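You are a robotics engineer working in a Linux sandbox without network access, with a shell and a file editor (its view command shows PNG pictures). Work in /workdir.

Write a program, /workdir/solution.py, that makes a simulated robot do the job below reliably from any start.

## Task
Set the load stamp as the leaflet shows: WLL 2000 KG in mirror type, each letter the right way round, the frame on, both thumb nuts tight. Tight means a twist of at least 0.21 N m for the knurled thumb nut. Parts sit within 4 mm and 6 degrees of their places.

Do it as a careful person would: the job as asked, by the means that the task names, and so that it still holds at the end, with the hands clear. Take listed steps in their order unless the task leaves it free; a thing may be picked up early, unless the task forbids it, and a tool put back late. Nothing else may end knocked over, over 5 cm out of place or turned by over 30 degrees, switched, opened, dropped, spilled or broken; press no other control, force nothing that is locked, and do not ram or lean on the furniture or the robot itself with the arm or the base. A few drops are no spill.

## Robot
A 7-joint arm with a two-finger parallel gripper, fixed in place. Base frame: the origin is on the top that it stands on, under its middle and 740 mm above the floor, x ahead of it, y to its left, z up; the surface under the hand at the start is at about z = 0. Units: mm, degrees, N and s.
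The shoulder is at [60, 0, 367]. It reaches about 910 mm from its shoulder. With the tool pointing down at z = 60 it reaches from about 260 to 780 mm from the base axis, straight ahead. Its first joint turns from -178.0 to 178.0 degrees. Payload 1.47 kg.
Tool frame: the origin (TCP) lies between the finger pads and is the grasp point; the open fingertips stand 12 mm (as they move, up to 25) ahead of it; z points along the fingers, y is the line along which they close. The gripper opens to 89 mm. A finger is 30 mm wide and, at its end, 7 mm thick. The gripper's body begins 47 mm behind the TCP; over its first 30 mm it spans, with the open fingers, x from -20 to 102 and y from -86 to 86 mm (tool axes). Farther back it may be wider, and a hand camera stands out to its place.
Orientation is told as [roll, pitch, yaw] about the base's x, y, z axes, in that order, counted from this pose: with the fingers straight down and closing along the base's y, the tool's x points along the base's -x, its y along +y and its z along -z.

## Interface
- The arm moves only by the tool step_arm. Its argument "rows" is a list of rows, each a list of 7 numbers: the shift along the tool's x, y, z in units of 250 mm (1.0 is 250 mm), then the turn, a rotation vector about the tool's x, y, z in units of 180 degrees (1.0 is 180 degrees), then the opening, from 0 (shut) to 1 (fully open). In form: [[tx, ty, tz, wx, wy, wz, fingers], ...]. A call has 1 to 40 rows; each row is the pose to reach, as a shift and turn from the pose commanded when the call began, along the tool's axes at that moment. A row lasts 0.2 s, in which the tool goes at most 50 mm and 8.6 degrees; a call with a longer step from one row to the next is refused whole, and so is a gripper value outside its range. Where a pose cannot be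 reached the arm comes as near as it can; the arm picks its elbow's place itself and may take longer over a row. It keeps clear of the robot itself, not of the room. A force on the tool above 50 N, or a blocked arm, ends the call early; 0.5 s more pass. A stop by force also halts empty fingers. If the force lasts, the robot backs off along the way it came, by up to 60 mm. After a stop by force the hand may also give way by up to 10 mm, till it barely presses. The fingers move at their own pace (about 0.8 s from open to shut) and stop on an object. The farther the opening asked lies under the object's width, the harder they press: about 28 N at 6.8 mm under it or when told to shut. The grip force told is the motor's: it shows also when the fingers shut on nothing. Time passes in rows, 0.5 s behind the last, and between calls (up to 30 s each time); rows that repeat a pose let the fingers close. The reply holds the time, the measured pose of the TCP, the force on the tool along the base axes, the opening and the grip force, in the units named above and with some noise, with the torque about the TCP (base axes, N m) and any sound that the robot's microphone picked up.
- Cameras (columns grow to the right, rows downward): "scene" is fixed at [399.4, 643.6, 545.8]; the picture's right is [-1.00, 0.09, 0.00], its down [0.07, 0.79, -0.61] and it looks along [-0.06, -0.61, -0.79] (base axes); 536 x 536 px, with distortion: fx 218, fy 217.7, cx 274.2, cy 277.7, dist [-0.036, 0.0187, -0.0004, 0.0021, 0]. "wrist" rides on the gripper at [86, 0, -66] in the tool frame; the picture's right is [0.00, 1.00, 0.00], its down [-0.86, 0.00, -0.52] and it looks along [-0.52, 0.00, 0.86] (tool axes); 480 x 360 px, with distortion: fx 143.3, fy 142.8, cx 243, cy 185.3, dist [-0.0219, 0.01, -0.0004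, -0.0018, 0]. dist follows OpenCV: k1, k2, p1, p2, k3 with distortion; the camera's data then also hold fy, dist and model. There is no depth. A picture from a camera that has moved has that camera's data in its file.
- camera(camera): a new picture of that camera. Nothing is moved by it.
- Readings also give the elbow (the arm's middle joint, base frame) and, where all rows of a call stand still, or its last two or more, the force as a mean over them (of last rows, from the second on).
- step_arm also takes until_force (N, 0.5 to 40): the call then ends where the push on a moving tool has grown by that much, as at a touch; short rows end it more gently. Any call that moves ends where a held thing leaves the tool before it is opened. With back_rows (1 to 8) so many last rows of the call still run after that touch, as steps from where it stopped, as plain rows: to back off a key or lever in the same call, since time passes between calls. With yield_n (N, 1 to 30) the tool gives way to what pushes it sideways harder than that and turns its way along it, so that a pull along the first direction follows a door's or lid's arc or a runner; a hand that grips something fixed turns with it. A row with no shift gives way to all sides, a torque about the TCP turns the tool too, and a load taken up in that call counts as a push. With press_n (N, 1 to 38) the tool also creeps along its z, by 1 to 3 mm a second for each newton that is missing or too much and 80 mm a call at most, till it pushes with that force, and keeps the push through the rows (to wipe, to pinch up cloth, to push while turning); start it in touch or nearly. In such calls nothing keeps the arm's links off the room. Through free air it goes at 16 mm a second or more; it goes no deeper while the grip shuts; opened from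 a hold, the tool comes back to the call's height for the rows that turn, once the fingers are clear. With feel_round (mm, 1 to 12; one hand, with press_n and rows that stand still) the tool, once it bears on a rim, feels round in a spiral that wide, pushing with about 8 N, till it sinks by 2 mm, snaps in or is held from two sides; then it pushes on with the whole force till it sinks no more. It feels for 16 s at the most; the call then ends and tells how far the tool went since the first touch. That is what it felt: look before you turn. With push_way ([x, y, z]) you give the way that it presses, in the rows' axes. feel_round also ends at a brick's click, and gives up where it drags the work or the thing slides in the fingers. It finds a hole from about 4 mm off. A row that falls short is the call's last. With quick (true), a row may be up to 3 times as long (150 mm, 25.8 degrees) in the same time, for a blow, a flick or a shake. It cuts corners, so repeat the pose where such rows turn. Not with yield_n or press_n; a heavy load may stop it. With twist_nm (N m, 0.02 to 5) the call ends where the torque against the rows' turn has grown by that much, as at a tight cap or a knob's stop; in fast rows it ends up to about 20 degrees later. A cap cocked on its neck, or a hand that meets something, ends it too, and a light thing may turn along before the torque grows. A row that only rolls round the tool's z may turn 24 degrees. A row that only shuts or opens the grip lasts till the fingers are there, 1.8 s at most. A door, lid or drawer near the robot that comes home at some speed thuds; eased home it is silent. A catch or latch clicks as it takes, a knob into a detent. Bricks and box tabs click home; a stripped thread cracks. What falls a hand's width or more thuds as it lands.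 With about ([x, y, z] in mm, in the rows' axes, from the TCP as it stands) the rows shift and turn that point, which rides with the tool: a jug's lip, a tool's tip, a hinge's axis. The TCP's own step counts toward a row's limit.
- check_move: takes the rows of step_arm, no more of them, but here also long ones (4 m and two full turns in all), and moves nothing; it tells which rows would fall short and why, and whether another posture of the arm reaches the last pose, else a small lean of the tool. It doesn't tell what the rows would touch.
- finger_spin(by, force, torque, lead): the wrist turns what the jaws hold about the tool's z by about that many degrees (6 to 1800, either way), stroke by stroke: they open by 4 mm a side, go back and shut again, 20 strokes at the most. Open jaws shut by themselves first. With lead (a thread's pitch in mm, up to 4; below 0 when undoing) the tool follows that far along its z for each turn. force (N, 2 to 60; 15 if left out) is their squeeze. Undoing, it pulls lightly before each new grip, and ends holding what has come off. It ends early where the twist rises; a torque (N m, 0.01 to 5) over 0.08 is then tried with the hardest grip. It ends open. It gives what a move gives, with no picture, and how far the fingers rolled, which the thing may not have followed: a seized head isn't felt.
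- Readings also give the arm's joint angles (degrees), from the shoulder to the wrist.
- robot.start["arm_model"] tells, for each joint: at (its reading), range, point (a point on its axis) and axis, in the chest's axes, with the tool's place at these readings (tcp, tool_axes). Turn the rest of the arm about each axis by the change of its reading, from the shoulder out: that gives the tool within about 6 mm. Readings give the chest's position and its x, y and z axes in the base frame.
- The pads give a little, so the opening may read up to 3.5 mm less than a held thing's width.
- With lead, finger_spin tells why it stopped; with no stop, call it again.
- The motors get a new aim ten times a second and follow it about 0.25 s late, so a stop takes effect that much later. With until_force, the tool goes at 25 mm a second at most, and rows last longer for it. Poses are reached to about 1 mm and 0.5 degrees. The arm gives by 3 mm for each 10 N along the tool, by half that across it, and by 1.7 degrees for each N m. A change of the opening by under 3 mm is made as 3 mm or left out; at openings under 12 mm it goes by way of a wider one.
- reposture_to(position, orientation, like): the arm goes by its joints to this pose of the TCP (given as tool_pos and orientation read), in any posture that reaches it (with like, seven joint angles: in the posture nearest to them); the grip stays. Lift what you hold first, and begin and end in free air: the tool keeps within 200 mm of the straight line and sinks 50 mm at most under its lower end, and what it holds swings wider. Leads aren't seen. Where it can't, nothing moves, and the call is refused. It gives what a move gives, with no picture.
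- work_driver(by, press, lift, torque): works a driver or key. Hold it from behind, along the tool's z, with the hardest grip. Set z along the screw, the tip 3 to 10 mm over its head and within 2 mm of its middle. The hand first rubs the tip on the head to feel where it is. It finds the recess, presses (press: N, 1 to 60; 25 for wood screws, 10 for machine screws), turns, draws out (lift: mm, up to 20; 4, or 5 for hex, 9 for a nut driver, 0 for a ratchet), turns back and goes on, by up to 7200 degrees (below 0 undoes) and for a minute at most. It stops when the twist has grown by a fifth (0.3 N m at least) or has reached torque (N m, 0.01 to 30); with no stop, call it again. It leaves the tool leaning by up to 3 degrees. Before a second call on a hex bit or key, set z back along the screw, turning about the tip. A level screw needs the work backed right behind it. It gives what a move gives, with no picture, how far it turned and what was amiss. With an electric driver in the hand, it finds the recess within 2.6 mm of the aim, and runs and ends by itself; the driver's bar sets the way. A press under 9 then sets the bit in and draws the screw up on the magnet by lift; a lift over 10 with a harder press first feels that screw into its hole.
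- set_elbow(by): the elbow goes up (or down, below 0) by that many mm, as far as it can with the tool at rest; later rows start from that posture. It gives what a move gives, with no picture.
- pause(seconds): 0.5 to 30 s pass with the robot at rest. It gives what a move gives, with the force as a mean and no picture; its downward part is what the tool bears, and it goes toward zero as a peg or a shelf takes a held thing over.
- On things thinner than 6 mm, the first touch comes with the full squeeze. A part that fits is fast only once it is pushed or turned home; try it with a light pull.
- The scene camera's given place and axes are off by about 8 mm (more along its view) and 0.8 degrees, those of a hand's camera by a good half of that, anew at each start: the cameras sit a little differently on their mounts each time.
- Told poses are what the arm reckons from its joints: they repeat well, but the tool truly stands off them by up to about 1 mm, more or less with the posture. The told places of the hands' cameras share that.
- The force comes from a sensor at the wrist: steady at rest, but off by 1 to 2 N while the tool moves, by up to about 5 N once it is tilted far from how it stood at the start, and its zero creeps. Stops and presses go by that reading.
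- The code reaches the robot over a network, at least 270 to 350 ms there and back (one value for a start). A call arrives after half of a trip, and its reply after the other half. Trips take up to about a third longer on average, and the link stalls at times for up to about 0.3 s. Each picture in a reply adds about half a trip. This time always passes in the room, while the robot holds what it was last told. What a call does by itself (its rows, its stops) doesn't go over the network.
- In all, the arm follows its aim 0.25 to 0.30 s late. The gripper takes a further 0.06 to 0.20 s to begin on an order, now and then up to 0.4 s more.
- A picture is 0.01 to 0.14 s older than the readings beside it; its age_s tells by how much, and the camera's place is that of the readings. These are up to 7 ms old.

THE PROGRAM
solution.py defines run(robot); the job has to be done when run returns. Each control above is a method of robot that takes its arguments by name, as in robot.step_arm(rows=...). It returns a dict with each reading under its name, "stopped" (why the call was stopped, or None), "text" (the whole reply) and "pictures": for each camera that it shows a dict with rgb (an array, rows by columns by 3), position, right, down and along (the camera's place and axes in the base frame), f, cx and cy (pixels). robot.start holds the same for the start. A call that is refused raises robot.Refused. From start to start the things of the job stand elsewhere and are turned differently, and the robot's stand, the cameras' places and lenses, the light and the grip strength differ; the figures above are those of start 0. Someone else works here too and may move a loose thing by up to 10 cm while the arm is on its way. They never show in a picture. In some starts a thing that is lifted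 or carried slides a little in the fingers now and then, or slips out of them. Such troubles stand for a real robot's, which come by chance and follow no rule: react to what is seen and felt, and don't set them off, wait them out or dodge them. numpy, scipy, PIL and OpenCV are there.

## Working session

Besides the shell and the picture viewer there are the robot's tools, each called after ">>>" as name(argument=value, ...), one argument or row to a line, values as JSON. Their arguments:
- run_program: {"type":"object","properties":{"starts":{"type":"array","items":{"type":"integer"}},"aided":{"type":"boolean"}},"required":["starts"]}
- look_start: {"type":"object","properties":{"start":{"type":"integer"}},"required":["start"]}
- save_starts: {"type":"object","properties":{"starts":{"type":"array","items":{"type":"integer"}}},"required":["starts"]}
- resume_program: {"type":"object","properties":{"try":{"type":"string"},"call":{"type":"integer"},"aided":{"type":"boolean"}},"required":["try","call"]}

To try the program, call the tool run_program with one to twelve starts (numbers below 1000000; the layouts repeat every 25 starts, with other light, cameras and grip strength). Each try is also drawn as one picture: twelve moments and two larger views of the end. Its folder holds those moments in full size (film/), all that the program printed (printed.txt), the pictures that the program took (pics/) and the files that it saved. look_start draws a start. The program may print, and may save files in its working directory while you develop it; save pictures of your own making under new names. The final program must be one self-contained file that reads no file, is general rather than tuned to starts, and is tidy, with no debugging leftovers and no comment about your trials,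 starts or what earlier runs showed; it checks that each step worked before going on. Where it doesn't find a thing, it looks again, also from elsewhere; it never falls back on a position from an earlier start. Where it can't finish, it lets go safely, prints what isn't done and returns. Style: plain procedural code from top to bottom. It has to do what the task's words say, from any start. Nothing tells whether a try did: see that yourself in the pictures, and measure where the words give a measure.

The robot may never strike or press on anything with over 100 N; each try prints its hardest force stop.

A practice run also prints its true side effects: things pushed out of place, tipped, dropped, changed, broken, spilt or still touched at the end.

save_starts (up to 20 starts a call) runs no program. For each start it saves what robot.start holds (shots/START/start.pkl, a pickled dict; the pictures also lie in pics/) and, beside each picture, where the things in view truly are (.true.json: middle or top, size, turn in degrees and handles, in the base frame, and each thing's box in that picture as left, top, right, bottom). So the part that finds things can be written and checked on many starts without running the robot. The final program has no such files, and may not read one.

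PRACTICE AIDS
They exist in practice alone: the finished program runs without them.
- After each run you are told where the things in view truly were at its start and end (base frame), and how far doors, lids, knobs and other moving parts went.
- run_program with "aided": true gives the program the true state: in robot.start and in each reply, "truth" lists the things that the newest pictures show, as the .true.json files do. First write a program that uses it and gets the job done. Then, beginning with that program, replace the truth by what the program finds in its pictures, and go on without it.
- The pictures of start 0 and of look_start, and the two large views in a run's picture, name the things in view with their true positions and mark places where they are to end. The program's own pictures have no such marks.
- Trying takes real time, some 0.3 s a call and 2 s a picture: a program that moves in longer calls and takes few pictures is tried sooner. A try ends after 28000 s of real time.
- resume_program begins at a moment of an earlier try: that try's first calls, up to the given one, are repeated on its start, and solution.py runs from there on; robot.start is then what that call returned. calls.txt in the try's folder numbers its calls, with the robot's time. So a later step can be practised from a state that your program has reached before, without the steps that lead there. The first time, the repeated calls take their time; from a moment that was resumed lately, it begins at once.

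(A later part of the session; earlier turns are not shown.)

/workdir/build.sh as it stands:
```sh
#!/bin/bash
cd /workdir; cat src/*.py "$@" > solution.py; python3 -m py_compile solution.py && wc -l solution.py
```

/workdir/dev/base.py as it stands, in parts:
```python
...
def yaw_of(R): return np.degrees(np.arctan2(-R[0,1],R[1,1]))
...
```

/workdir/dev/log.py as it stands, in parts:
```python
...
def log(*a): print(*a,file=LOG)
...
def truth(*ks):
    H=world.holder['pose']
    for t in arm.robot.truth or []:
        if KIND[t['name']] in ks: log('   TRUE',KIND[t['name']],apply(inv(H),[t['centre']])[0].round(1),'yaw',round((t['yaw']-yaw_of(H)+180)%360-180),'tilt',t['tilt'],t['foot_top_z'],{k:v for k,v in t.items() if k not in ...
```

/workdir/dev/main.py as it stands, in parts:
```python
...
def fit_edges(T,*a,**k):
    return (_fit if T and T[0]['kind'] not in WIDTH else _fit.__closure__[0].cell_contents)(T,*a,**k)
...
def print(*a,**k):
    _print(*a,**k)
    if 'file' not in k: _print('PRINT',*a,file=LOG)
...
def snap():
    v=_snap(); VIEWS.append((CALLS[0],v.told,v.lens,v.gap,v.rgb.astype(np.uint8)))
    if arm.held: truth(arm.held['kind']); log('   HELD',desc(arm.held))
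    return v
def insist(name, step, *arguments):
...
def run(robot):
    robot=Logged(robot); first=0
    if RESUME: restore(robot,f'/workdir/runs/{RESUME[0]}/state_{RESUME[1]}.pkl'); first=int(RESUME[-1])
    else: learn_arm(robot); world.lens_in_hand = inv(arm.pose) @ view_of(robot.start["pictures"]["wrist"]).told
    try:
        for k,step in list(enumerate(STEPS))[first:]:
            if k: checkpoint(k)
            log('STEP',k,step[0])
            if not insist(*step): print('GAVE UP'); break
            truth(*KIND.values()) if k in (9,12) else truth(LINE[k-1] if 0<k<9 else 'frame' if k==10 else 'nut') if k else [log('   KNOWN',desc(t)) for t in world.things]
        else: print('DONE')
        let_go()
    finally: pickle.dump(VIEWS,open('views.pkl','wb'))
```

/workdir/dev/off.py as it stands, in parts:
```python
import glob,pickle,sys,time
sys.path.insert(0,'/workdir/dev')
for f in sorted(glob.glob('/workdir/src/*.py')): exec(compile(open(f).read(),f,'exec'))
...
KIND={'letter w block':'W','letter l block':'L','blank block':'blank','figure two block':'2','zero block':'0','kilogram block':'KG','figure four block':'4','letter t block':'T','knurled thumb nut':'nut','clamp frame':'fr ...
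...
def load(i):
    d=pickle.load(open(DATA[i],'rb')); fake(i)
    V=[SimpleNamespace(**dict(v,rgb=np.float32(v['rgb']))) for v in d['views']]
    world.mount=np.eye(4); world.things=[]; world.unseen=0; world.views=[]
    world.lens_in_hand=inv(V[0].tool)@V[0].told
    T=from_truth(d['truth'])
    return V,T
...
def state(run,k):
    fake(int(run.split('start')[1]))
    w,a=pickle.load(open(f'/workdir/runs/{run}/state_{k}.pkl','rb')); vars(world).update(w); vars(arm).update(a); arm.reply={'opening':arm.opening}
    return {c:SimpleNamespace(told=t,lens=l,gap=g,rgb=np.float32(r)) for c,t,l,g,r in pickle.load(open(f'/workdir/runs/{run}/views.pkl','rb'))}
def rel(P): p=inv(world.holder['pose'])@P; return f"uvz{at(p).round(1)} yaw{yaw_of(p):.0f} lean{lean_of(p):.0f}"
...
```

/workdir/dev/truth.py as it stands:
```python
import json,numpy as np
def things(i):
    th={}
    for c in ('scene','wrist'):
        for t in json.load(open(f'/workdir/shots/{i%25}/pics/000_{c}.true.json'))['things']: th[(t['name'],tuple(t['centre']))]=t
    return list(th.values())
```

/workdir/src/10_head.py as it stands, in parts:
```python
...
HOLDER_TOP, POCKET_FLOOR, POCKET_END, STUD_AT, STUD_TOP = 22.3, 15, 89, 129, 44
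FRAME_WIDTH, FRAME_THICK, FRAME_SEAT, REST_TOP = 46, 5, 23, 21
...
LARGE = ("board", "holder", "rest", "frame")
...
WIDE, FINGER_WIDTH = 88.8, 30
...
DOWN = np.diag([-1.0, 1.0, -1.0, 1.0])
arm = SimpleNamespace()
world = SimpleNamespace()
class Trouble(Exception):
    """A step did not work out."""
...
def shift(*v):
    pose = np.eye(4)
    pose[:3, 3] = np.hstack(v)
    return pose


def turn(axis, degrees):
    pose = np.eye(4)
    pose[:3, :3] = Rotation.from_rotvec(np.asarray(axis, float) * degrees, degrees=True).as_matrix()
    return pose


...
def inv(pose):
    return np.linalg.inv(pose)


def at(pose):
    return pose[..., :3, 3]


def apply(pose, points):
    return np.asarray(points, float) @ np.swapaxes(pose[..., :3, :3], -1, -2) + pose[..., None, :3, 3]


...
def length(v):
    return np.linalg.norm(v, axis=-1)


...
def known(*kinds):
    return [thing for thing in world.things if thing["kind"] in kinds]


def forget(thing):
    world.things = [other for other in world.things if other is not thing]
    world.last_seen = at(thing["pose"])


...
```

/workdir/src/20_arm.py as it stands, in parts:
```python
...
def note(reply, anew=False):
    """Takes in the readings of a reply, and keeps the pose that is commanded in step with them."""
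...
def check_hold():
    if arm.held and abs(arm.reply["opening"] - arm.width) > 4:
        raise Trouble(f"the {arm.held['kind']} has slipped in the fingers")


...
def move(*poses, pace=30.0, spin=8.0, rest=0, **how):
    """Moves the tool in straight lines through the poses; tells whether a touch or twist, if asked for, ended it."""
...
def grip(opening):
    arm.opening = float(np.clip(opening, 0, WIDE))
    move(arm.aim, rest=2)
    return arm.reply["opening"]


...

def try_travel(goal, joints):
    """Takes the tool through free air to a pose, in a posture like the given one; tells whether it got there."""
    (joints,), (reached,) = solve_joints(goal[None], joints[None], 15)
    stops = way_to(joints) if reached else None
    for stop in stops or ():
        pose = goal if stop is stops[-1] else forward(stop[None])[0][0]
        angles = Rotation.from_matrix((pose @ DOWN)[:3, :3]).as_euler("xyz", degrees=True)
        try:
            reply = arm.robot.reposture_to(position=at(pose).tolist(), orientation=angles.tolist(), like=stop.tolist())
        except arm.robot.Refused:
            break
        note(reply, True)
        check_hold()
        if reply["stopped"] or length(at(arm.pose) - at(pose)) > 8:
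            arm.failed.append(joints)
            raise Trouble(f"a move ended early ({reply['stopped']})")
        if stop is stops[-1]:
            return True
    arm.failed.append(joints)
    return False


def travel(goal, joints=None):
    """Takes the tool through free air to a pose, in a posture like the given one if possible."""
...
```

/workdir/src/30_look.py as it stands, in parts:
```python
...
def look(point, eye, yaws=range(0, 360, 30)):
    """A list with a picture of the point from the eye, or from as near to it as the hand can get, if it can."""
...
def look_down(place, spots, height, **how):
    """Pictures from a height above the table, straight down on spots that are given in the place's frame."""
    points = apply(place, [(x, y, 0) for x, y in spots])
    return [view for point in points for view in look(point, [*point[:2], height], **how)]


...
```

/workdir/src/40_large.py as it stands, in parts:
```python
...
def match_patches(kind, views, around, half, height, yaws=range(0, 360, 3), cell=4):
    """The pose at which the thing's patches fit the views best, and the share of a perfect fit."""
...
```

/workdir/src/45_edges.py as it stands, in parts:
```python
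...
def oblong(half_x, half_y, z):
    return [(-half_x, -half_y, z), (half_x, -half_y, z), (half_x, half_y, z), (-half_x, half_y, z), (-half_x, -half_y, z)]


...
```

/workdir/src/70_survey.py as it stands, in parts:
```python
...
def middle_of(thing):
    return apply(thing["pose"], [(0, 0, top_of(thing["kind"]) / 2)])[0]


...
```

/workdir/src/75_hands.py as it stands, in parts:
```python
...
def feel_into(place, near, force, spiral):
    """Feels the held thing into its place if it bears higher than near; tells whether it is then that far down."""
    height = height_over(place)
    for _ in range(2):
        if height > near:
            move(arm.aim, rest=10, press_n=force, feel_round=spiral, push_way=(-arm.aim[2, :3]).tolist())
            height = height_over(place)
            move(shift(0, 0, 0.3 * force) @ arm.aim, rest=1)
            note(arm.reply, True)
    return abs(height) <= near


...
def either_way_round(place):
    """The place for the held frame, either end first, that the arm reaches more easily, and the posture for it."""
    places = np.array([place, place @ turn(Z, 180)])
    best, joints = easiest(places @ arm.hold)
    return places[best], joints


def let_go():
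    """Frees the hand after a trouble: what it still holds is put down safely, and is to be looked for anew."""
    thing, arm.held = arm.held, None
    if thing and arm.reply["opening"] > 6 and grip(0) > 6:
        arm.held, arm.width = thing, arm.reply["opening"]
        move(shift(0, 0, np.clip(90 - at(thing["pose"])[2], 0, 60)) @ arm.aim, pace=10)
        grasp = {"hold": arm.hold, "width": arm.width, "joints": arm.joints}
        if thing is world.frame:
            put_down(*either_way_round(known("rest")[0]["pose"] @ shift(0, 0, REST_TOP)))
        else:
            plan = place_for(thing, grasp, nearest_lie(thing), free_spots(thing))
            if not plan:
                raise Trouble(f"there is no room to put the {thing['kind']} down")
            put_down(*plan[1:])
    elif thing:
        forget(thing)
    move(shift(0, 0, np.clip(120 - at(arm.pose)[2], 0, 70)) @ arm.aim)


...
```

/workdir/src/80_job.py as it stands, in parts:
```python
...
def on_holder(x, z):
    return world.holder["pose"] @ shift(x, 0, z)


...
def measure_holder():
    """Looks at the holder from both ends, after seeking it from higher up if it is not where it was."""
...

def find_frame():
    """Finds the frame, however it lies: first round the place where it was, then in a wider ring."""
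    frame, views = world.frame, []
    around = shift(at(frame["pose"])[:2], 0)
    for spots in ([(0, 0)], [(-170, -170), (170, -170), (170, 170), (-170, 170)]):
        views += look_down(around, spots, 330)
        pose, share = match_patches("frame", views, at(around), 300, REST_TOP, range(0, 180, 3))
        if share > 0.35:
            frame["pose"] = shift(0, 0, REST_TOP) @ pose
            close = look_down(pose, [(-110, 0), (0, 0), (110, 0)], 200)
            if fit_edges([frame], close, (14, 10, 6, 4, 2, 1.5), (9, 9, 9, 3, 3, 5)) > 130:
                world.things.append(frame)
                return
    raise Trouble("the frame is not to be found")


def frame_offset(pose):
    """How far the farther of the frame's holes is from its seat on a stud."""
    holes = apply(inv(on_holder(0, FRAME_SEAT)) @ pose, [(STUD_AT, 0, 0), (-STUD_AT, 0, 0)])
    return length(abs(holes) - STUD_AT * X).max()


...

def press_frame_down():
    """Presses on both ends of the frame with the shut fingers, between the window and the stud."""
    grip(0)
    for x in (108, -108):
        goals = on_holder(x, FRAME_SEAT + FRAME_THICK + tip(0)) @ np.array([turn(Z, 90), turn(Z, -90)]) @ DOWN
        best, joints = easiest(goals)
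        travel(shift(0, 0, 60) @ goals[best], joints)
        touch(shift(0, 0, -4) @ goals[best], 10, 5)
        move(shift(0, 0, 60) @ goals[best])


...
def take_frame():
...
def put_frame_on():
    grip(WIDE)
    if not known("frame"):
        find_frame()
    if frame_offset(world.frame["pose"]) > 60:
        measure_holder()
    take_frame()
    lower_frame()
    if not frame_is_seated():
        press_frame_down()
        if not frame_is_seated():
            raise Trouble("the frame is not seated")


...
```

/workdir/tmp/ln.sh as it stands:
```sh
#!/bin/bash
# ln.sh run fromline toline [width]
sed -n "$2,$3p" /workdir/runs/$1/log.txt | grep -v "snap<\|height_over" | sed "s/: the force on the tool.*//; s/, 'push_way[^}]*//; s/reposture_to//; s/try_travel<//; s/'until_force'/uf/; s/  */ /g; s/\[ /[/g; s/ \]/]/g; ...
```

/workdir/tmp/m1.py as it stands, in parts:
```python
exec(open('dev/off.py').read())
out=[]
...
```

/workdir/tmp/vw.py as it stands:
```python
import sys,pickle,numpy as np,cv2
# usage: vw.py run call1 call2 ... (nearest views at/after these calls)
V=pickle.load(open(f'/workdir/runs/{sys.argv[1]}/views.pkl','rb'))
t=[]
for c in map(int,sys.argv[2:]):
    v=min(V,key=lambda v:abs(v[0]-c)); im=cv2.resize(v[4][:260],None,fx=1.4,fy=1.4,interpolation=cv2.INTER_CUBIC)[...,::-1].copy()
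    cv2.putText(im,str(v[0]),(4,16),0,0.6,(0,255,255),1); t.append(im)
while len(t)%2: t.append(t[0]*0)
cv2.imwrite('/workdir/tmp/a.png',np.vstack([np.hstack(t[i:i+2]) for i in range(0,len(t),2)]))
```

```bash
cd /workdir && for a in "3 564" "3 998" "8 597" "8 678"; do set -- $a; echo == $a; tmp/ln.sh 021_start$1 $(($2-4)) $(($2+1)) 220 | grep -v "CHECKP\|PRINT"; tmp/ln.sh 021_start$1 $(($2)) $(($2+45)) 150 | grep "## inspect\|## fit_edges" | head -2; done; grep -h "slipped\|left the tool" runs/01[5-9]*/log.txt runs/020*/log.txt | cut -c1-200
```

```text
== 3 564
 ## touch 0.2 0.0s
416 t819 move<grip<pick_up 3 uvz [-304.5 -137.2 36.7] rpy [0 -0.1 -152.4] F [-0.3 0.1 0.2] T [-0.03 -0.02 -0.01] op 22.0 | 
417 t820 move<pick_up<bring_block 3 uvz [-304 -137.2 96.3] rpy [0.1 0 -152.4] F [-0.5 0.3 -0.5] T [-0.06 -0.07 -0.02] op 22.0 | 
418 t824 travel<carry_over uvz [-95.3 -5.5 120] rpy [-0.4 -0.1 -43.4] F [0.2 0.9 0] T [-0.09 0.03 -0.02] op 0.0 | stopped: the held thing left the tool; the commanded pose is now the measured one
 ## inspect block [81 -137 14] -> None 10.3s
 ## inspect block [88 121 14] -> None 5.0s
== 3 998
 ## touch 0.6 0.0s
678 t1388 move<grip<pick_up 3 uvz [-37.8 -206.9 40.8] rpy [-0.4 -0.1 20.1] F [-0.7 0 1] T [0.09 -0.19 0] op 46.0 | 
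679 t1389 move<pick_up<take_frame 3 uvz [-37.3 -206.8 99.8] rpy [-0.4 -0.1 20.1] F [-0.5 0.2 -0.8] T [-0.05 -0.07 -0.02] op 46.0 | 
680 t1391 travel<lower_frame uvz [-79.3 -133.8 198.6] rpy [4.5 -0.8 8.5] F [-0.5 0.1 0.8] T [-0.03 -0.06 -0.02] op 0.0 | heard: thud / stopped: the held thing left the tool; the commanded pose is now the measured one
 ## fit_edges 529 3v frame uvz[-82.6 -132.1 -1.8] yaw-170 lean3 s0 0.1s
 ## fit_edges 184 2v [198.83 355.76 0] -92.00 0.0s
== 8 597
399 t729 move<touch<g 6 {uf: 6} uvz [420.3 -86.2 35.8] rpy [0.1 -0.4 -38.7] F [-0 0.1 -0.3] T [-0.01 -0 0.01] op 36.9 | 
 ## touch 1.0 0.0s
400 t731 move<grip<pick_up 3 uvz [420.2 -86.2 35.9] rpy [0.1 -0.4 -38.7] F [-0.2 0.1 -0] T [-0.02 0.01 0] op 21.9 | 
401 t733 move<pick_up<bring_block 3 uvz [419.7 -86.9 95.6] rpy [0.1 -0.4 -38.6] F [-0.2 0.2 -0.4] T [-0.03 -0.01 0.01] op 0.0 | stopped in row 3: the held thing left the tool; the commanded pose is now the measured one
 ## inspect block [421 -88 14] -> 0 uvz[421.5 -86.3 0] yaw137 lean0 s186 2.8s
== 8 678
451 t826 move<touch<g 6 {uf: 6} uvz [190.8 46.1 45] rpy [0.2 0.1 -66.3] F [-0.1 -0 -0.3] T [0 -0.03 0] op 37.2 | 
 ## touch 0.3 0.0s
452 t828 move<grip<pick_up 3 uvz [190.7 46.2 45.2] rpy [0.2 0.2 -66.3] F [-0.2 0.2 -0.1] T [-0.05 -0.01 0] op 21.9 | 
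453 t829 move<pick_up<bring_last_block 3 uvz [190.5 45.9 105.1] rpy [0.3 0.2 -66.3] F [-0.1 0.3 -0.5] T [-0.06 -0.02 0] op 0.0 | stopped in row 3: the held thing left the tool; the commanded pose is now the measured one
 ## inspect block [188 50 14] -> KG uvz[189.6 47.1 9] yaw112 lean0 s310 4.9s
 ## inspect block [220 -190 14] -> None 8.6s
```

```bash
cd /workdir
python3 - <<'E'
import re
def sub(f,a,b,cnt=1):
    s=open(f).read(); assert s.count(a)>=1,(f,a); open(f,'w').write(s.replace(a,b,cnt))
sub('src/20_arm.py','''def try_travel(goal, joints):''','''def swing_to(pose, joints):
    """Takes the arm by its joints to a pose, which also sets the commanded pose afresh."""
    angles = Rotation.from_matrix((pose @ DOWN)[:3, :3]).as_euler("xyz", degrees=True)
    note(arm.robot.reposture_to(position=at(pose).tolist(), orientation=angles.tolist(), like=joints.tolist()), True)
    check_hold()


def try_travel(goal, joints):''')
sub('src/20_arm.py','''        angles = Rotation.from_matrix((pose @ DOWN)[:3, :3]).as_euler("xyz", degrees=True)
        try:
            reply = arm.robot.reposture_to(position=at(pose).tolist(), orientation=angles.tolist(), like=stop.tolist())
        except arm.robot.Refused:
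            break
        note(reply, True)
        check_hold()
        if reply["stopped"] or length(at(arm.pose) - at(pose)) > 8:
            arm.failed.append(joints)
            raise Trouble(f"a move ended early ({reply['stopped']})")
''','''        try:
            swing_to(pose, stop)
        except arm.robot.Refused:
            break
        if arm.reply["stopped"] or length(at(arm.pose) - at(pose)) > 8:
            arm.failed.append(joints)
            raise Trouble(f"a move ended early ({arm.reply['stopped']})")
''')
sub('src/75_hands.py','''            move(shift(0, 0, 0.3 * force) @ arm.aim, rest=1)
            note(arm.reply, True)
''','''            swing_to(arm.pose, arm.joints)
''')
sub('src/75_hands.py','''    thing, arm.held = arm.held, None
    if thing and arm.reply''','''    thing, arm.held = arm.held, None
    if thing:
        forget(thing)
    if thing and arm.reply''')
sub('src/75_hands.py','''    elif thing:
        forget(thing)
''','')
s=open('src/80_job.py').read()
a=s.index('def find_frame():'); b=s.index('def press_frame_down')
s=s[:a]+'''def measure_frame(pose, reaches, give):
    """Fits the frame, from this pose on, to pictures of its ends from both sides; tells whether they show it."""
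    views = [view for x, y in ((-80, -70), (-80, 70), (80, 70), (80, -70))
             for view in look(at(pose @ shift(x, 0, 0)), at(pose @ shift(x, y, 0)) + 150 * Z)]
    world.frame["pose"] = pose
    return fit_edges([world.frame], views, reaches, give) > 150


def find_frame():
    """Finds the frame, however it lies: first round the place where it was, then in a wider ring."""
    frame, views = world.frame, []
    around = shift(at(frame["pose"])[:2], 0)
    for spots in ([(0, 0)], [(-170, -170), (170, -170), (170, 170), (-170, 170)]):
        views += look_down(around, spots, 330)
        pose, share = match_patches("frame", views, at(around), 300, REST_TOP, range(0, 180, 3))
        if share > 0.35 and measure_frame(shift(0, 0, 16) @ pose, (20, 14, 10, 6, 4, 2, 1.5), (9, 9, 12, 4, 4, 5)):
            sunk = -apply(frame["pose"], oblong(146, FRAME_WIDTH / 2, 0))[:, 2].min()
            frame["pose"] = shift(0, 0, max(0, sunk)) @ frame["pose"]
            world.things.append(frame)
            return
    raise Trouble("the frame is not to be found")


def frame_offsets():
    """How far the frame's holes are from their seats at the most: sideways and in height."""
    holes = apply(inv(on_holder(0, FRAME_SEAT)) @ world.frame["pose"], [(STUD_AT, 0, 0), (-STUD_AT, 0, 0)])
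    offsets = abs(holes) - STUD_AT * X
    return length(offsets[:, :2]).max(), offsets[:, 2].max()


def frame_is_seated():
    """Whether new pictures show the frame lying flat on the holder, over the studs."""
    forget(world.frame)
    grip(WIDE)
    if not measure_frame(on_holder(0, FRAME_SEAT), (6, 4, 2, 1.5), (2, 2, 4, 0, 2, 1)) or max(frame_offsets()) > 3:
        return False
    world.frame.update(pose=on_holder(0, FRAME_SEAT), set=True)
    world.things.append(world.frame)
    return True


'''+s[b:]
s=s.replace('''    if frame_offset(world.frame["pose"]) > 60:
        measure_holder()
    take_frame()
    lower_frame()
''','''    aside, above = frame_offsets()
    if aside > 60:
        measure_holder()
    if aside > 3 or above > STUD_TOP - FRAME_SEAT - 3:
        take_frame()
        lower_frame()
''')
open('src/80_job.py','w').write(s)
# dev logging
sub('dev/log.py','''v.gap,v.rgb.astype(np.uint8)))''','''v.gap,cv2.imencode('.png',v.rgb.astype(np.uint8))[1])); pickle.dump(VIEWS[-1],open(f'view_{CALLS[0]}.pkl','wb')) if 0 else 0''')
sub('dev/main.py',"finally: pickle.dump(VIEWS,open('views.pkl','wb'))","finally: [pickle.dump(VIEWS[k:k+60],open(f'views_{k}.pkl','wb')) for k in range(0,len(VIEWS),60)]")
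sub('dev/off.py','''rgb=np.float32(r)) for c,t,l,g,r in pickle.load(open(f'/workdir/runs/{run}/views.pkl','rb'))}''','''rgb=np.float32(cv2.imdecode(r,1))) for f in glob.glob(f'/workdir/runs/{run}/views_*.pkl') for c,t,l,g,r in pickle.load(open(f,'rb'))}''')
sub('tmp/vw.py',"V=pickle.load(open(f'/workdir/runs/{sys.argv[1]}/views.pkl','rb'))","import glob\nV=[v for f in glob.glob(f'/workdir/runs/{sys.argv[1]}/views_*.pkl') for v in pickle.load(open(f,'rb'))]")
sub('tmp/vw.py',"v[4][:260]","cv2.imdecode(v[4],1)[:260]")
E
cat > dev/chaos.py <<'E'
# ---- dev only: deliberate drops to practise recovery
import json
DROPS=json.load(open('/workdir/dev/chaos.json')); RNG=[None]
def fumble(goal,lo):
    k=arm.held['kind']
    if RNG[0] is None: RNG[0]=np.random.default_rng(int(abs(world.mount[0,3])*1e4))
    rng=RNG[0]
    if DROPS.get(k,0)>0 and rng.random()<DROPS[k]:
        DROPS[k]-=1
        travel(goal)
        a=rng.uniform(0,2*np.pi); d=rng.uniform(0,lo); p=shift(d*np.cos(a),d*np.sin(a),15)@goal
        if k=='frame': p=shift(rng.uniform(0,1)*(at(known('rest')[0]['pose'])-at(goal))*[1,1,0]+[0,0,15])@goal@turn(Z,rng.uniform(-20,20))
        move(p)
        arm.opening=arm.width+8; held,arm.held=arm.held,None
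        move(shift(*rng.uniform(-25,25,2),0)@p@turn(Z,rng.uniform(-15,15)),pace=6); grip(0); arm.held=held
        raise Trouble(f'CHAOS dropped the {k}')
_carry=carry_over
def carry_over(x,z,yaw=0,joints=None):
    fumble(on_holder(x,z+65)@turn(Z,yaw)@arm.hold,50); return _carry(x,z,yaw,joints)
_lower=lower_frame
def lower_frame():
    fumble(shift(0,0,60)@either_way_round(on_holder(0,FRAME_SEAT))[0]@arm.hold,0); return _lower()
E
cat >> dev/log.py <<'E'
_mf=measure_frame
def measure_frame(*a):
    r=_mf(*a); p=inv(world.holder['pose'])@world.frame['pose']; log('  ## frame rpy',Rotation.from_matrix(p[:3,:3]).as_euler('xyz',degrees=True).round(1),'offs',np.round(frame_offsets(),1)); truth('frame'); return r
_insp=inspect
def inspect(s,p):
    r=_insp(s,p)
    if hasattr(world,'table'):
        H=world.holder['pose']
        for t in arm.robot.truth or []:
            if KIND[t['name']] not in LARGE and length(np.subtract(t['centre'],p)[:2])<25: log('   TRUE',KIND[t['name']],apply(inv(H),[t['centre']])[0].round(1),'yaw',round((t['yaw']-yaw_of(H)+180)%360-180),'tilt',t['tilt'],t['foot_top_z'], 'found mid',r and apply(inv(H),[middle_of(r)])[0].round(1))
    return r
E
echo '{"frame":2,"nut":1.5}' > dev/chaos.json; : > dev/resume.txt; ./build.sh dev/log.py dev/chaos.py dev/main.py
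```

```text
1792 solution.py
Traceback (most recent call last):
  File "<stdin>", line 99, in <module>
  File "<stdin>", line 3, in sub
AssertionError: ('dev/log.py', 'v.gap,v.rgb.astype(np.uint8)))')
```

>>> run_program(
  starts=[2,4,5,6,7,9,10,13],
  aided=true,
)

```text
start 2: the program ran to its end; ended at 1032 s after 545 calls; force stops 0; side effects: none; picture: runs/022_start2/film.png
truly, at the start (base frame, mm): letter w block middle [466.0, -84.0, 15.0], turned 168.0 degrees; letter l block middle [629.0, 390.0, 19.0], turned -42.0 degrees; letter l block middle [368.0, 161.0, 15.0], turned -162.0 degrees; blank block middle [459.0, 354.0, 11.0], turned 67.0 degrees; figure two block middle [542.0, 359.0, 20.0], turned -108.0 degrees; zero block middle [118.0, -214.0, 15.0], turned 61.0 degrees; zero block middle [677.0, 354.0, 15.0], turned 49.0 degrees; zero block middle [312.0, -172.0, 24.0], turned 112.0 degrees; kilogram block middle [429.0, -131.0, 15.0], turned 45.0 degrees; clamp frame middle [294.0, 192.0, 24.0], turned -134.0 degrees; knurled thumb nut middle [453.0, 240.0, 7.0], turned 141.0 degrees; knurled thumb nut middle [374.0, -60.0, 7.0], turned -162.0 degrees; type holder middle [444.0, 56.0, 22.0], turned -133.0 degrees; leaflet middle [649.0, -110.0, 133.0], turned -133.0 degrees; figure four block middle [641.0, 188.0, 24.0], turned -126.0 degrees; type board middle [627.0, 254.0, 11.0], turned -133.0 degrees
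truly, at the end (base frame, mm): letter w block middle [356.0, 33.0, 30.0], turned -133.0 degrees; letter l block middle [370.0, 49.0, 30.0], turned -133.0 degrees; figure two block middle [400.0, 82.0, 30.0], turned -133.0 degrees; zero block middle [438.0, 124.0, 30.0], turned 47.0 degrees; zero block middle [426.0, 109.0, 30.0], turned 47.0 degrees; zero block middle [413.0, 95.0, 30.0], turned 47.0 degrees; kilogram block middle [456.0, 142.0, 30.0], turned -133.0 degrees; clamp frame middle [377.0, 114.0, 16.0], turned 47.0 degrees; knurled thumb nut middle [449.0, 242.0, 7.0], turned 142.0 degrees; knurled thumb nut middle [374.0, -60.0, 7.0], turned -162.0 degrees; figure four block middle [641.0, 187.0, 24.0], turned -126.0 degrees; type board middle [627.0, 254.0, 11.0], turned -133.0 degrees; type holder middle [444.0, 56.0, 22.0], turned -133.0 degrees; frame rest middle [294.0, 192.0, 11.0], turned -134.0 degrees; leaflet middle [649.0, -110.0, 133.0], turned -133.0 degrees
Trouble in putting the frame on: CHAOS dropped the frame.
Trouble in putting the frame on: the fingers cannot get at the frame.
Trouble in putting the frame on: CHAOS dropped the frame.
Trouble in putting the frame on: the fingers cannot get at the frame.
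Trouble in putting the frame on: the fingers cannot get at the frame.
Trouble in putting the frame on: the fingers cannot get at the frame.
GAVE UP

start 4: the program ran to its end; ended at 1223 s after 632 calls; force stops 0; side effects: none; picture: runs/022_start4/film.png
truly, at the start (base frame, mm): letter w block middle [439.0, 195.0, 24.0], turned 145.0 degrees; letter l block middle [468.0, 684.0, 8.0], turned -179.0 degrees; letter l block middle [554.0, 120.0, 15.0], turned 176.0 degrees; blank block middle [102.0, 603.0, 11.0], turned 72.0 degrees; figure two block middle [212.0, 480.0, 15.0], turned -83.0 degrees; zero block middle [457.0, 318.0, 15.0], turned 15.0 degrees; zero block middle [402.0, 663.0, 24.0], turned 23.0 degrees; zero block middle [459.0, 261.0, 15.0], turned 103.0 degrees; kilogram block middle [212.0, 416.0, 15.0], turned 137.0 degrees; clamp frame middle [117.0, 361.0, 24.0], turned -73.0 degrees; knurled thumb nut middle [437.0, 521.0, 7.0], turned -3.0 degrees; knurled thumb nut middle [369.0, 286.0, 7.0], turned -94.0 degrees; frame rest middle [117.0, 361.0, 11.0], turned -73.0 degrees; type holder middle [337.0, 384.0, 22.0], turned -84.0 degrees
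truly, at the end (base frame, mm): letter w block middle [296.0, 303.0, 30.0], turned -84.0 degrees; letter l block middle [292.0, 339.0, 30.0], turned -84.0 degrees; letter l block middle [294.0, 323.0, 30.0], turned -84.0 degrees; blank block middle [290.0, 353.0, 26.0], turned -84.0 degrees; figure two block middle [289.0, 368.0, 30.0], turned -84.0 degrees; zero block middle [285.0, 405.0, 30.0], turned 96.0 degrees; zero block middle [283.0, 424.0, 30.0], turned 96.0 degrees; zero block middle [287.0, 386.0, 30.0], turned -84.0 degrees; kilogram block middle [280.0, 449.0, 30.0], turned -84.0 degrees; clamp frame middle [231.0, 357.0, 3.0], turned -85.0 degrees; knurled thumb nut middle [437.0, 521.0, 7.0], turned -3.0 degrees; knurled thumb nut middle [369.0, 286.0, 7.0], turned -94.0 degrees; type board middle [362.0, 120.0, 11.0], turned -85.0 degrees; letter t block middle [420.0, 85.0, 24.0], turned -91.0 degrees; type holder middle [337.0, 384.0, 22.0], turned -84.0 degrees; frame rest middle [117.0, 361.0, 11.0], turned -73.0 degrees
Trouble in setting block 3 (L): no clear way leads to a pose.
Trouble in setting block 3 (L): no clear way leads to a pose.
Trouble in putting the frame on: CHAOS dropped the frame.
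Trouble in putting the frame on: the fingers cannot get at the frame.
Trouble in putting the frame on: the fingers cannot get at the frame.
Trouble in putting the frame on: the fingers cannot get at the frame.
Trouble in putting the frame on: the fingers cannot get at the frame.
Trouble in putting the frame on: the fingers cannot get at the frame.
GAVE UP

start 5: the program ran to its end; ended at 1204 s after 618 calls; force stops 0; side effects: none; picture: runs/022_start5/film.png
truly, at the start (base frame, mm): letter w block middle [276.0, -208.0, 24.0], turned 84.0 degrees; letter l block middle [483.0, -71.0, 15.0], turned 179.0 degrees; letter l block middle [226.0, -81.0, 24.0], turned 84.0 degrees; blank block middle [589.0, 228.0, 20.0], turned 24.0 degrees; figure two block middle [710.0, 92.0, 15.0], turned 166.0 degrees; zero block middle [153.0, -233.0, 24.0], turned -11.0 degrees; zero block middle [491.0, 426.0, 13.0], turned -160.0 degrees; zero block middle [187.0, -102.0, 24.0], turned -138.0 degrees; kilogram block middle [267.0, -134.0, 24.0], turned 37.0 degrees; clamp frame middle [272.0, 163.0, 24.0], turned -109.0 degrees; knurled thumb nut middle [603.0, 61.0, 7.0], turned -137.0 degrees; knurled thumb nut middle [361.0, -57.0, 7.0], turned -114.0 degrees; leaflet middle [584.0, -156.0, 133.0], turned -134.0 degrees; type holder middle [398.0, 7.0, 22.0], turned -134.0 degrees; type board middle [218.0, -190.0, 11.0], turned -135.0 degrees; letter t block middle [229.0, -258.0, 24.0], turned -141.0 degrees
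truly, at the end (base frame, mm): letter w block middle [310.0, -14.0, 30.0], turned -134.0 degrees; letter l block middle [325.0, 1.0, 30.0], turned -134.0 degrees; letter l block middle [336.0, 13.0, 30.0], turned -134.0 degrees; blank block middle [346.0, 23.0, 26.0], turned 46.0 degrees; figure two block middle [356.0, 33.0, 30.0], turned -134.0 degrees; zero block middle [369.0, 46.0, 30.0], turned -134.0 degrees; zero block middle [395.0, 74.0, 30.0], turned 46.0 degrees; zero block middle [382.0, 60.0, 30.0], turned 46.0 degrees; kilogram block middle [413.0, 92.0, 30.0], turned -134.0 degrees; clamp frame middle [329.0, 72.0, 14.0], turned -134.0 degrees; knurled thumb nut middle [603.0, 61.0, 7.0], turned -137.0 degrees; knurled thumb nut middle [361.0, -57.0, 7.0], turned -114.0 degrees; figure four block middle [536.0, 212.0, 24.0], turned -146.0 degrees; type board middle [546.0, 280.0, 11.0], turned -153.0 degrees; type holder middle [398.0, 7.0, 22.0], turned -134.0 degrees; frame rest middle [268.0, 167.0, 11.0], turned -111.0 degrees
Trouble in putting the frame on: CHAOS dropped the frame.
Trouble in putting the frame on: the frame has slipped in the fingers.
Trouble in putting the frame on: CHAOS dropped the frame.
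Trouble in putting the frame on: the fingers cannot get at the frame.
Trouble in putting the frame on: the fingers cannot get at the frame.
Trouble in putting the frame on: the fingers cannot get at the frame.
GAVE UP

start 6: the program crashed; ended at 1162 s after 606 calls; force stops 0; side effects: ls frame is still touched; picture: runs/022_start6/film.png
truly, at the start (base frame, mm): letter w block middle [418.0, -68.0, 15.0], turned -99.0 degrees; letter l block middle [229.0, 491.0, 15.0], turned -3.0 degrees; letter l block middle [309.0, 41.0, 24.0], turned 59.0 degrees; blank block middle [464.0, 513.0, 6.0], turned 98.0 degrees; figure two block middle [315.0, 751.0, 15.0], turned 160.0 degrees; zero block middle [375.0, 185.0, 10.0], turned 104.0 degrees; zero block middle [465.0, 622.0, 24.0], turned 9.0 degrees; zero block middle [246.0, 382.0, 15.0], turned 135.0 degrees; kilogram block middle [337.0, 96.0, 24.0], turned -105.0 degrees; clamp frame middle [123.0, 333.0, 24.0], turned -107.0 degrees; knurled thumb nut middle [463.0, 394.0, 7.0], turned -103.0 degrees; knurled thumb nut middle [495.0, 283.0, 7.0], turned -169.0 degrees; type holder middle [382.0, 343.0, 22.0], turned -93.0 degrees; frame rest middle [123.0, 333.0, 11.0], turned -107.0 degrees; figure four block middle [438.0, 574.0, 24.0], turned -84.0 degrees; type board middle [383.0, 615.0, 11.0], turned -91.0 degrees
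truly, at the end (base frame, mm): letter w block middle [329.0, 270.0, 30.0], turned -93.0 degrees; letter l block middle [330.0, 291.0, 30.0], turned -93.0 degrees; letter l block middle [330.0, 307.0, 30.0], turned -93.0 degrees; blank block middle [331.0, 321.0, 26.0], turned -93.0 degrees; figure two block middle [332.0, 335.0, 30.0], turned -93.0 degrees; zero block middle [335.0, 391.0, 30.0], turned 87.0 degrees; zero block middle [334.0, 373.0, 30.0], turned 87.0 degrees; zero block middle [333.0, 354.0, 30.0], turned 87.0 degrees; kilogram block middle [337.0, 417.0, 30.0], turned -93.0 degrees; clamp frame middle [157.0, 343.0, 104.0], turned -90.0 degrees; knurled thumb nut middle [461.0, 412.0, 7.0], turned -99.0 degrees; knurled thumb nut middle [495.0, 283.0, 7.0], turned -169.0 degrees; frame rest middle [119.0, 334.0, 11.0], turned -106.0 degrees; type holder middle [382.0, 343.0, 22.0], turned -93.0 degrees; type board middle [367.0, 73.0, 11.0], turned -93.0 degrees; type board middle [383.0, 615.0, 11.0], turned -91.0 degrees
Trouble in putting the frame on: CHAOS dropped the frame.
Trouble in putting the frame on: the fingers did not close on the frame.
Trouble in putting the frame on: the frame has slipped in the fingers.
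Trouble in putting the frame on: no clear way leads to a pose.
Trouble in putting the frame on: no clear way leads to a pose.
Trouble in putting the frame on: no clear way leads to a pose.
GAVE UP
Traceback (most recent call last):
  File "solution.py", line 1791, in run
    let_go()
    ~~~~~~^^
  File "solution.py", line 1279, in let_go
    put_down(*either_way_round(known("rest")[0]["pose"] @ shift(0, 0, REST_TOP)))
              ~~~~~~~~~~~~~~~~^^^^^^^^^^^^^^^^^^^^^^^^^^^^^^^^^^^^^^^^^^^^^^^^^^
  File "solution.py", line 1265, in either_way_round
    best, joints = easiest(places @ arm.hold)
                   ~~~~~~~^^^^^^^^^^^^^^^^^^^
  File "solution.py", line 906, in easiest
    raise Trouble("a place is out of reach")
<run_path>.Trouble: a place is out of reach

start 7: the program ran to its end; ended at 1036 s after 559 calls; force stops 0; side effects: none; picture: runs/022_start7/film.png
truly, at the start (base frame, mm): letter w block middle [290.0, 153.0, 24.0], turned -1.0 degrees; letter l block middle [724.0, -454.0, 24.0], turned 94.0 degrees; letter l block middle [342.0, -213.0, 15.0], turned -125.0 degrees; blank block middle [630.0, -157.0, 11.0], turned -94.0 degrees; figure two block middle [468.0, -377.0, 15.0], turned 176.0 degrees; zero block middle [327.0, 211.0, 19.0], turned -137.0 degrees; zero block middle [762.0, -413.0, 24.0], turned -96.0 degrees; zero block middle [152.0, -77.0, 15.0], turned 154.0 degrees; kilogram block middle [490.0, -17.0, 15.0], turned 35.0 degrees; clamp frame middle [692.0, -100.0, 24.0], turned 128.0 degrees; knurled thumb nut middle [460.0, -225.0, 7.0], turned 138.0 degrees; knurled thumb nut middle [340.0, -87.0, 7.0], turned 140.0 degrees; type holder middle [447.0, -171.0, 22.0], turned 128.0 degrees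; leaflet middle [261.0, -329.0, 133.0], turned 128.0 degrees; figure four block middle [570.0, -407.0, 24.0], turned 127.0 degrees; type board middle [638.0, -414.0, 11.0], turned 120.0 degrees
truly, at the end (base frame, mm): letter w block middle [439.0, -81.0, 30.0], turned 128.0 degrees; letter l block middle [462.0, -110.0, 30.0], turned 128.0 degrees; letter l block middle [452.0, -97.0, 30.0], turned 128.0 degrees; blank block middle [470.0, -121.0, 26.0], turned -52.0 degrees; figure two block middle [479.0, -133.0, 30.0], turned 128.0 degrees; zero block middle [514.0, -177.0, 30.0], turned 128.0 degrees; zero block middle [491.0, -147.0, 30.0], turned 128.0 degrees; zero block middle [502.0, -162.0, 30.0], turned -52.0 degrees; kilogram block middle [530.0, -197.0, 30.0], turned 128.0 degrees; clamp frame middle [546.0, -127.0, 3.0], turned 129.0 degrees; knurled thumb nut middle [340.0, -87.0, 7.0], turned 140.0 degrees; type board middle [304.0, 100.0, 11.0], turned 104.0 degrees; type holder middle [447.0, -171.0, 22.0], turned 128.0 degrees; letter t block middle [241.0, 126.0, 24.0], turned 98.0 degrees; frame rest middle [692.0, -100.0, 11.0], turned 128.0 degrees; leaflet middle [261.0, -329.0, 133.0], turned 128.0 degrees
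Trouble in putting the frame on: CHAOS dropped the frame.
Trouble in putting the frame on: the fingers cannot get at the frame.
Trouble in putting the frame on: the fingers cannot get at the frame.
Trouble in putting the frame on: the fingers cannot get at the frame.
Trouble in putting the frame on: the fingers cannot get at the frame.
Trouble in putting the frame on: the fingers cannot get at the frame.
GAVE UP

start 9: the program ran to its end; ended at 2443 s after 1239 calls; force stops 0; side effects: none; picture: runs/022_start9/film.png
truly, at the start (base frame, mm): letter w block middle [199.0, -156.0, 24.0], turned 137.0 degrees; letter l block middle [569.0, 323.0, 24.0], turned 7.0 degrees; letter l block middle [597.0, 0.0, 15.0], turned -68.0 degrees; blank block middle [613.0, 294.0, 20.0], turned 163.0 degrees; figure two block middle [653.0, 421.0, 20.0], turned -2.0 degrees; zero block middle [219.0, -287.0, 15.0], turned -154.0 degrees; zero block middle [790.0, 345.0, 10.0], turned -149.0 degrees; zero block middle [280.0, -138.0, 24.0], turned -101.0 degrees; kilogram block middle [465.0, -125.0, 15.0], turned -35.0 degrees; clamp frame middle [334.0, 205.0, 24.0], turned -145.0 degrees; knurled thumb nut middle [671.0, 99.0, 7.0], turned 165.0 degrees; knurled thumb nut middle [476.0, -57.0, 7.0], turned -171.0 degrees; frame rest middle [334.0, 205.0, 11.0], turned -145.0 degrees; type holder middle [469.0, 31.0, 22.0], turned -138.0 degrees; type board middle [634.0, 313.0, 11.0], turned -126.0 degrees; figure four block middle [655.0, 248.0, 24.0], turned -119.0 degrees
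truly, at the end (base frame, mm): letter w block middle [380.0, 16.0, 30.0], turned -138.0 degrees; letter l block middle [408.0, 41.0, 30.0], turned -138.0 degrees; letter l block middle [396.0, 30.0, 30.0], turned -138.0 degrees; blank block middle [666.0, 313.0, 20.0], turned 166.0 degrees; figure two block middle [653.0, 421.0, 20.0], turned -2.0 degrees; zero block middle [219.0, -287.0, 15.0], turned -154.0 degrees; zero block middle [460.0, 200.0, 15.0], turned -180.0 degrees; zero block middle [280.0, -138.0, 24.0], turned -101.0 degrees; kilogram block middle [465.0, -125.0, 15.0], turned -35.0 degrees; clamp frame middle [334.0, 205.0, 24.0], turned -145.0 degrees; knurled thumb nut middle [671.0, 99.0, 7.0], turned 165.0 degrees; knurled thumb nut middle [476.0, -57.0, 7.0], turned -171.0 degrees; type board middle [286.0, -161.0, 11.0], turned -141.0 degrees; type holder middle [469.0, 31.0, 22.0], turned -138.0 degrees; letter t block middle [290.0, -229.0, 24.0], turned -146.0 degrees; frame rest middle [334.0, 205.0, 11.0], turned -145.0 degrees
Trouble in setting block 3 (L): the L is not where it was.
Trouble in setting block 3 (L): no clear way leads to a pose.
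Trouble in setting block 3 (L): no L is to be found.
Trouble in setting block 3 (L): no L is to be found.
Trouble in setting block 3 (L): no L is to be found.
Trouble in setting block 3 (L): no L is to be found.
GAVE UP

start 10: the program ran to its end; ended at 1163 s after 572 calls; force stops 0; side effects: none; picture: runs/022_start10/film.png
truly, at the start (base frame, mm): letter w block middle [218.0, -73.0, 24.0], turned 44.0 degrees; letter l block middle [593.0, 95.0, 15.0], turned 165.0 degrees; letter l block middle [351.0, -141.0, 24.0], turned -54.0 degrees; blank block middle [348.0, 142.0, 11.0], turned 106.0 degrees; figure two block middle [441.0, 393.0, 15.0], turned -134.0 degrees; zero block middle [163.0, -244.0, 15.0], turned 135.0 degrees; zero block middle [584.0, 479.0, 15.0], turned -143.0 degrees; zero block middle [244.0, -141.0, 24.0], turned -103.0 degrees; kilogram block middle [248.0, -233.0, 20.0], turned 169.0 degrees; clamp frame middle [252.0, 217.0, 24.0], turned -149.0 degrees; knurled thumb nut middle [549.0, 42.0, 7.0], turned 49.0 degrees; knurled thumb nut middle [488.0, -29.0, 7.0], turned -92.0 degrees; frame rest middle [252.0, 217.0, 11.0], turned -149.0 degrees; type holder middle [440.0, 80.0, 22.0], turned -129.0 degrees
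truly, at the end (base frame, mm): letter w block middle [354.0, 51.0, 30.0], turned -129.0 degrees; figure two block middle [395.0, 103.0, 30.0], turned -129.0 degrees; zero block middle [419.0, 132.0, 30.0], turned 51.0 degrees; zero block middle [407.0, 117.0, 30.0], turned -129.0 degrees; zero block middle [430.0, 147.0, 30.0], turned -129.0 degrees; kilogram block middle [446.0, 167.0, 30.0], turned -129.0 degrees; clamp frame middle [364.0, 140.0, 14.0], turned -129.0 degrees; knurled thumb nut middle [549.0, 42.0, 7.0], turned 49.0 degrees; knurled thumb nut middle [488.0, -29.0, 7.0], turned -92.0 degrees; figure four block middle [627.0, 225.0, 24.0], turned -122.0 degrees; type board middle [610.0, 290.0, 11.0], turned -129.0 degrees; type holder middle [440.0, 80.0, 22.0], turned -129.0 degrees; frame rest middle [252.0, 217.0, 11.0], turned -149.0 degrees; leaflet middle [638.0, -79.0, 133.0], turned -129.0 degrees; type board middle [260.0, -113.0, 11.0], turned -126.0 degrees
Trouble in putting the frame on: CHAOS dropped the frame.
Trouble in putting the frame on: the fingers cannot get at the frame.
Trouble in putting the frame on: the fingers cannot get at the frame.
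Trouble in putting the frame on: the fingers cannot get at the frame.
Trouble in putting the frame on: the fingers cannot get at the frame.
Trouble in putting the frame on: the fingers cannot get at the frame.
GAVE UP

start 13: the program crashed; ended at 1102 s after 592 calls; force stops 0; side effects: ls frame is still touched; picture: runs/022_start13/film.png
truly, at the start (base frame, mm): letter w block middle [251.0, 16.0, 24.0], turned -115.0 degrees; letter l block middle [224.0, 706.0, 24.0], turned -89.0 degrees; letter l block middle [382.0, 8.0, 19.0], turned 174.0 degrees; blank block middle [129.0, 544.0, 11.0], turned 105.0 degrees; figure two block middle [343.0, 773.0, 15.0], turned 177.0 degrees; zero block middle [362.0, 169.0, 24.0], turned -175.0 degrees; zero block middle [66.0, 497.0, 15.0], turned 38.0 degrees; zero block middle [232.0, 115.0, 24.0], turned -26.0 degrees; kilogram block middle [353.0, -68.0, 15.0], turned 93.0 degrees; clamp frame middle [70.0, 316.0, 24.0], turned -89.0 degrees; knurled thumb nut middle [432.0, 431.0, 7.0], turned -168.0 degrees; knurled thumb nut middle [422.0, 290.0, 7.0], turned -116.0 degrees; letter t block middle [373.0, 68.0, 24.0], turned -92.0 degrees; type board middle [316.0, 104.0, 11.0], turned -86.0 degrees; type holder middle [320.0, 368.0, 22.0], turned -91.0 degrees; leaflet middle [574.0, 362.0, 133.0], turned -91.0 degrees
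truly, at the end (base frame, mm): letter w block middle [269.0, 293.0, 30.0], turned -91.0 degrees; letter l block middle [270.0, 314.0, 30.0], turned -91.0 degrees; letter l block middle [270.0, 330.0, 30.0], turned -91.0 degrees; blank block middle [270.0, 344.0, 26.0], turned -91.0 degrees; figure two block middle [270.0, 359.0, 30.0], turned -91.0 degrees; zero block middle [271.0, 377.0, 30.0], turned -91.0 degrees; zero block middle [271.0, 396.0, 30.0], turned -91.0 degrees; zero block middle [272.0, 415.0, 30.0], turned -91.0 degrees; kilogram block middle [272.0, 440.0, 30.0], turned -91.0 degrees; clamp frame middle [100.0, 325.0, 93.0], turned -74.0 degrees; knurled thumb nut middle [432.0, 431.0, 7.0], turned -168.0 degrees; knurled thumb nut middle [422.0, 290.0, 7.0], turned -116.0 degrees; frame rest middle [70.0, 316.0, 11.0], turned -89.0 degrees; type holder middle [320.0, 368.0, 22.0], turned -91.0 degrees; type board middle [316.0, 104.0, 11.0], turned -86.0 degrees; letter t block middle [373.0, 68.0, 24.0], turned -92.0 degrees
Trouble in putting the frame on: CHAOS dropped the frame.
Trouble in putting the frame on: no clear way leads to a pose.
Trouble in putting the frame on: no clear way leads to a pose.
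Trouble in putting the frame on: no clear way leads to a pose.
Trouble in putting the frame on: no clear way leads to a pose.
Trouble in putting the frame on: no clear way leads to a pose.
GAVE UP
Traceback (most recent call last):
  File "solution.py", line 1791, in run
    let_go()
    ~~~~~~^^
  File "solution.py", line 1279, in let_go
    put_down(*either_way_round(known("rest")[0]["pose"] @ shift(0, 0, REST_TOP)))
    ~~~~~~~~^^^^^^^^^^^^^^^^^^^^^^^^^^^^^^^^^^^^^^^^^^^^^^^^^^^^^^^^^^^^^^^^^^^^^
  File "solution.py", line 1255, in put_down
    travel(shift(0, 0, 60) @ place @ arm.hold, joints)
    ~~~~~~^^^^^^^^^^^^^^^^^^^^^^^^^^^^^^^^^^^^^^^^^^^^
  File "solution.py", line 434, in travel
    raise Trouble("no clear way leads to a pose")
<run_path>.Trouble: no clear way leads to a pose
```

```bash
cd /workdir && python3 - <<'E'
import glob,pickle,cv2,os
def sub(f,a,b,cnt=1):
    s=open(f).read(); assert s.count(a)>=1,(f,a); open(f,'w').write(s.replace(a,b,cnt))
print([l for l in open('dev/log.py') if 'VIEWS.append' in l])
s=open('dev/log.py').read()
import re
s=re.sub(r"VIEWS.append\(.*\)\n","VIEWS.append((CALLS[0],v.told,v.lens,v.gap,cv2.imencode('.png',v.rgb.astype(np.uint8))[1]))\n",s); open('dev/log.py','w').write(s)
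sub('dev/main.py',"finally: pickle.dump(VIEWS,open('views.pkl','wb'))","finally: [pickle.dump(VIEWS[k:k+60],open(f'views_{k}.pkl','wb')) for k in range(0,len(VIEWS),60)]")
sub('dev/main.py',"        let_go()\n    finally","        insist('clearing',let_go)\n    finally")
sub('dev/off.py','''rgb=np.float32(r)) for c,t,l,g,r in pickle.load(open(f'/workdir/runs/{run}/views.pkl','rb'))}''','''rgb=np.float32(cv2.imdecode(r,1))) for f in glob.glob(f'/workdir/runs/{run}/views_*.pkl') for c,t,l,g,r in pickle.load(open(f,'rb'))}''')
sub('tmp/vw.py',"V=pickle.load(open(f'/workdir/runs/{sys.argv[1]}/views.pkl','rb'))","import glob\nV=[v for f in glob.glob(f'/workdir/runs/{sys.argv[1]}/views_*.pkl') for v in pickle.load(open(f,'rb'))]")
sub('tmp/vw.py',"v[4][:260]","cv2.imdecode(v[4],1)[:260]")
for f in glob.glob('runs/022*/views.pkl'):
    V=[(*v[:4],cv2.imencode('.png',v[4])[1]) for v in pickle.load(open(f,'rb'))]
    for k in range(0,len(V),60): pickle.dump(V[k:k+60],open(f.replace('views',f'views_{k}'),'wb'))
    os.remove(f)
E
for s in 2 4 5 6 7 10 13; do echo == $s; grep -A1 -B1 "## frame rpy" runs/022_start$s/log.txt | grep -v "^--" | sed 's/  */ /g; s/## //; s/ s0.*//' | paste - - - | awk '!a[$0]++' | cut -c1-200 | awk -F'TRUE' '!b[$2]++'; done
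```

```text
[]
== 2
 fit_edges 319 4v frame uvz[ -0.2 -56.4 11.8] yaw175 lean15	 frame rpy [-14.4 -2.9 175.2] offs [67.3 17.9]	 TRUE frame [ -0.8 -55.9 15. ] yaw -4 tilt 14 [0.0, 30.0] {}
 fit_edges 307 4v frame uvz[ 3.3 -37.5 14.2] yaw-180 lean38	 frame rpy [ -38.2 0. -179.9] offs [37.8 8.9]	 TRUE frame [ 2.4 -38.7 16. ] yaw 180 tilt 38 [0.0, 32.0] {}
== 4
 fit_edges 384 4v frame uvz[ 15.1 -59.7 -1.2] yaw179 lean0	 frame rpy [ -0.5 0. 178.9] offs [64.1 24.3]	 TRUE frame [ 15.4 -60.2 3. ] yaw -1 tilt 0 [0.0, 5.0] {}
== 5
 fit_edges 233 4v frame uvz[ -6.1 -73.9 13.7] yaw-169 lean8	 frame rpy [ 5.9 4.7 -169.2] offs [98. 19.8]	 TRUE frame [ -6.4 -73.6 17. ] yaw 11 tilt 7 [0.0, 33.0] {}
 fit_edges 225 4v frame uvz[ -4.9 -73. 14.1] yaw-168 lean7	 frame rpy [ 4.6 4.9 -168.1] offs [99.5 19.9]	 TRUE frame [ -5.5 -72.6 17. ] yaw 12 tilt 7 [0.0, 34.0] {}
 fit_edges 338 4v frame uvz[ 2.2 -44.2 11.5] yaw-180 lean31	 frame rpy [ -31.3 0.1 -180. ] offs [44.4 11.6]	 TRUE frame [ 1.8 -45.8 14. ] yaw 0 tilt 31 [0.0, 28.0] {}
== 6
 fit_edges 371 4v frame uvz[ 21.1 -135.1 -0.7] yaw160 lean0	 frame rpy [ -0. 0. 160.] offs [179.7 23.8]	 TRUE frame [ 21.6 -135. 3. ] yaw -20 tilt 0 [0.0, 5.0] {}
 fit_edges 478 4v frame uvz[ -6.2 -117.9 -0.9] yaw156 lean0	 frame rpy [ 0.2 -0.1 156.1] offs [171.1 24.1]	 TRUE frame [ -5.5 -118.4 3. ] yaw -24 tilt 0 [0.0, 5.0] {}
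== 7
 fit_edges 375 4v frame uvz[-26. -56. -0.1] yaw1 lean0	 frame rpy [0.2 0. 1.3] offs [64.3 23.1]	 TRUE frame [-26.3 -56.1 3. ] yaw 1 tilt 0 [0.0, 5.0] {}
== 10
 fit_edges 352 4v frame uvz[ 1.4 -46.4 11.2] yaw-180 lean30	 frame rpy [ -29.9 -0. -179.9] offs [46.6 11.9]	 TRUE frame [ 1.3 -47.7 14. ] yaw 0 tilt 30 [0.0, 27.0] {}
== 13
 fit_edges 446 4v frame uvz[ 48.4 -170.5 14.3] yaw-162 lean8	 frame rpy [ 6.4 -4.8 -162.5] offs [216.2 19.6]	 TRUE frame [ 48.8 -169.1 17. ] yaw 17 tilt 7 [0.0, 35.0] {}
```

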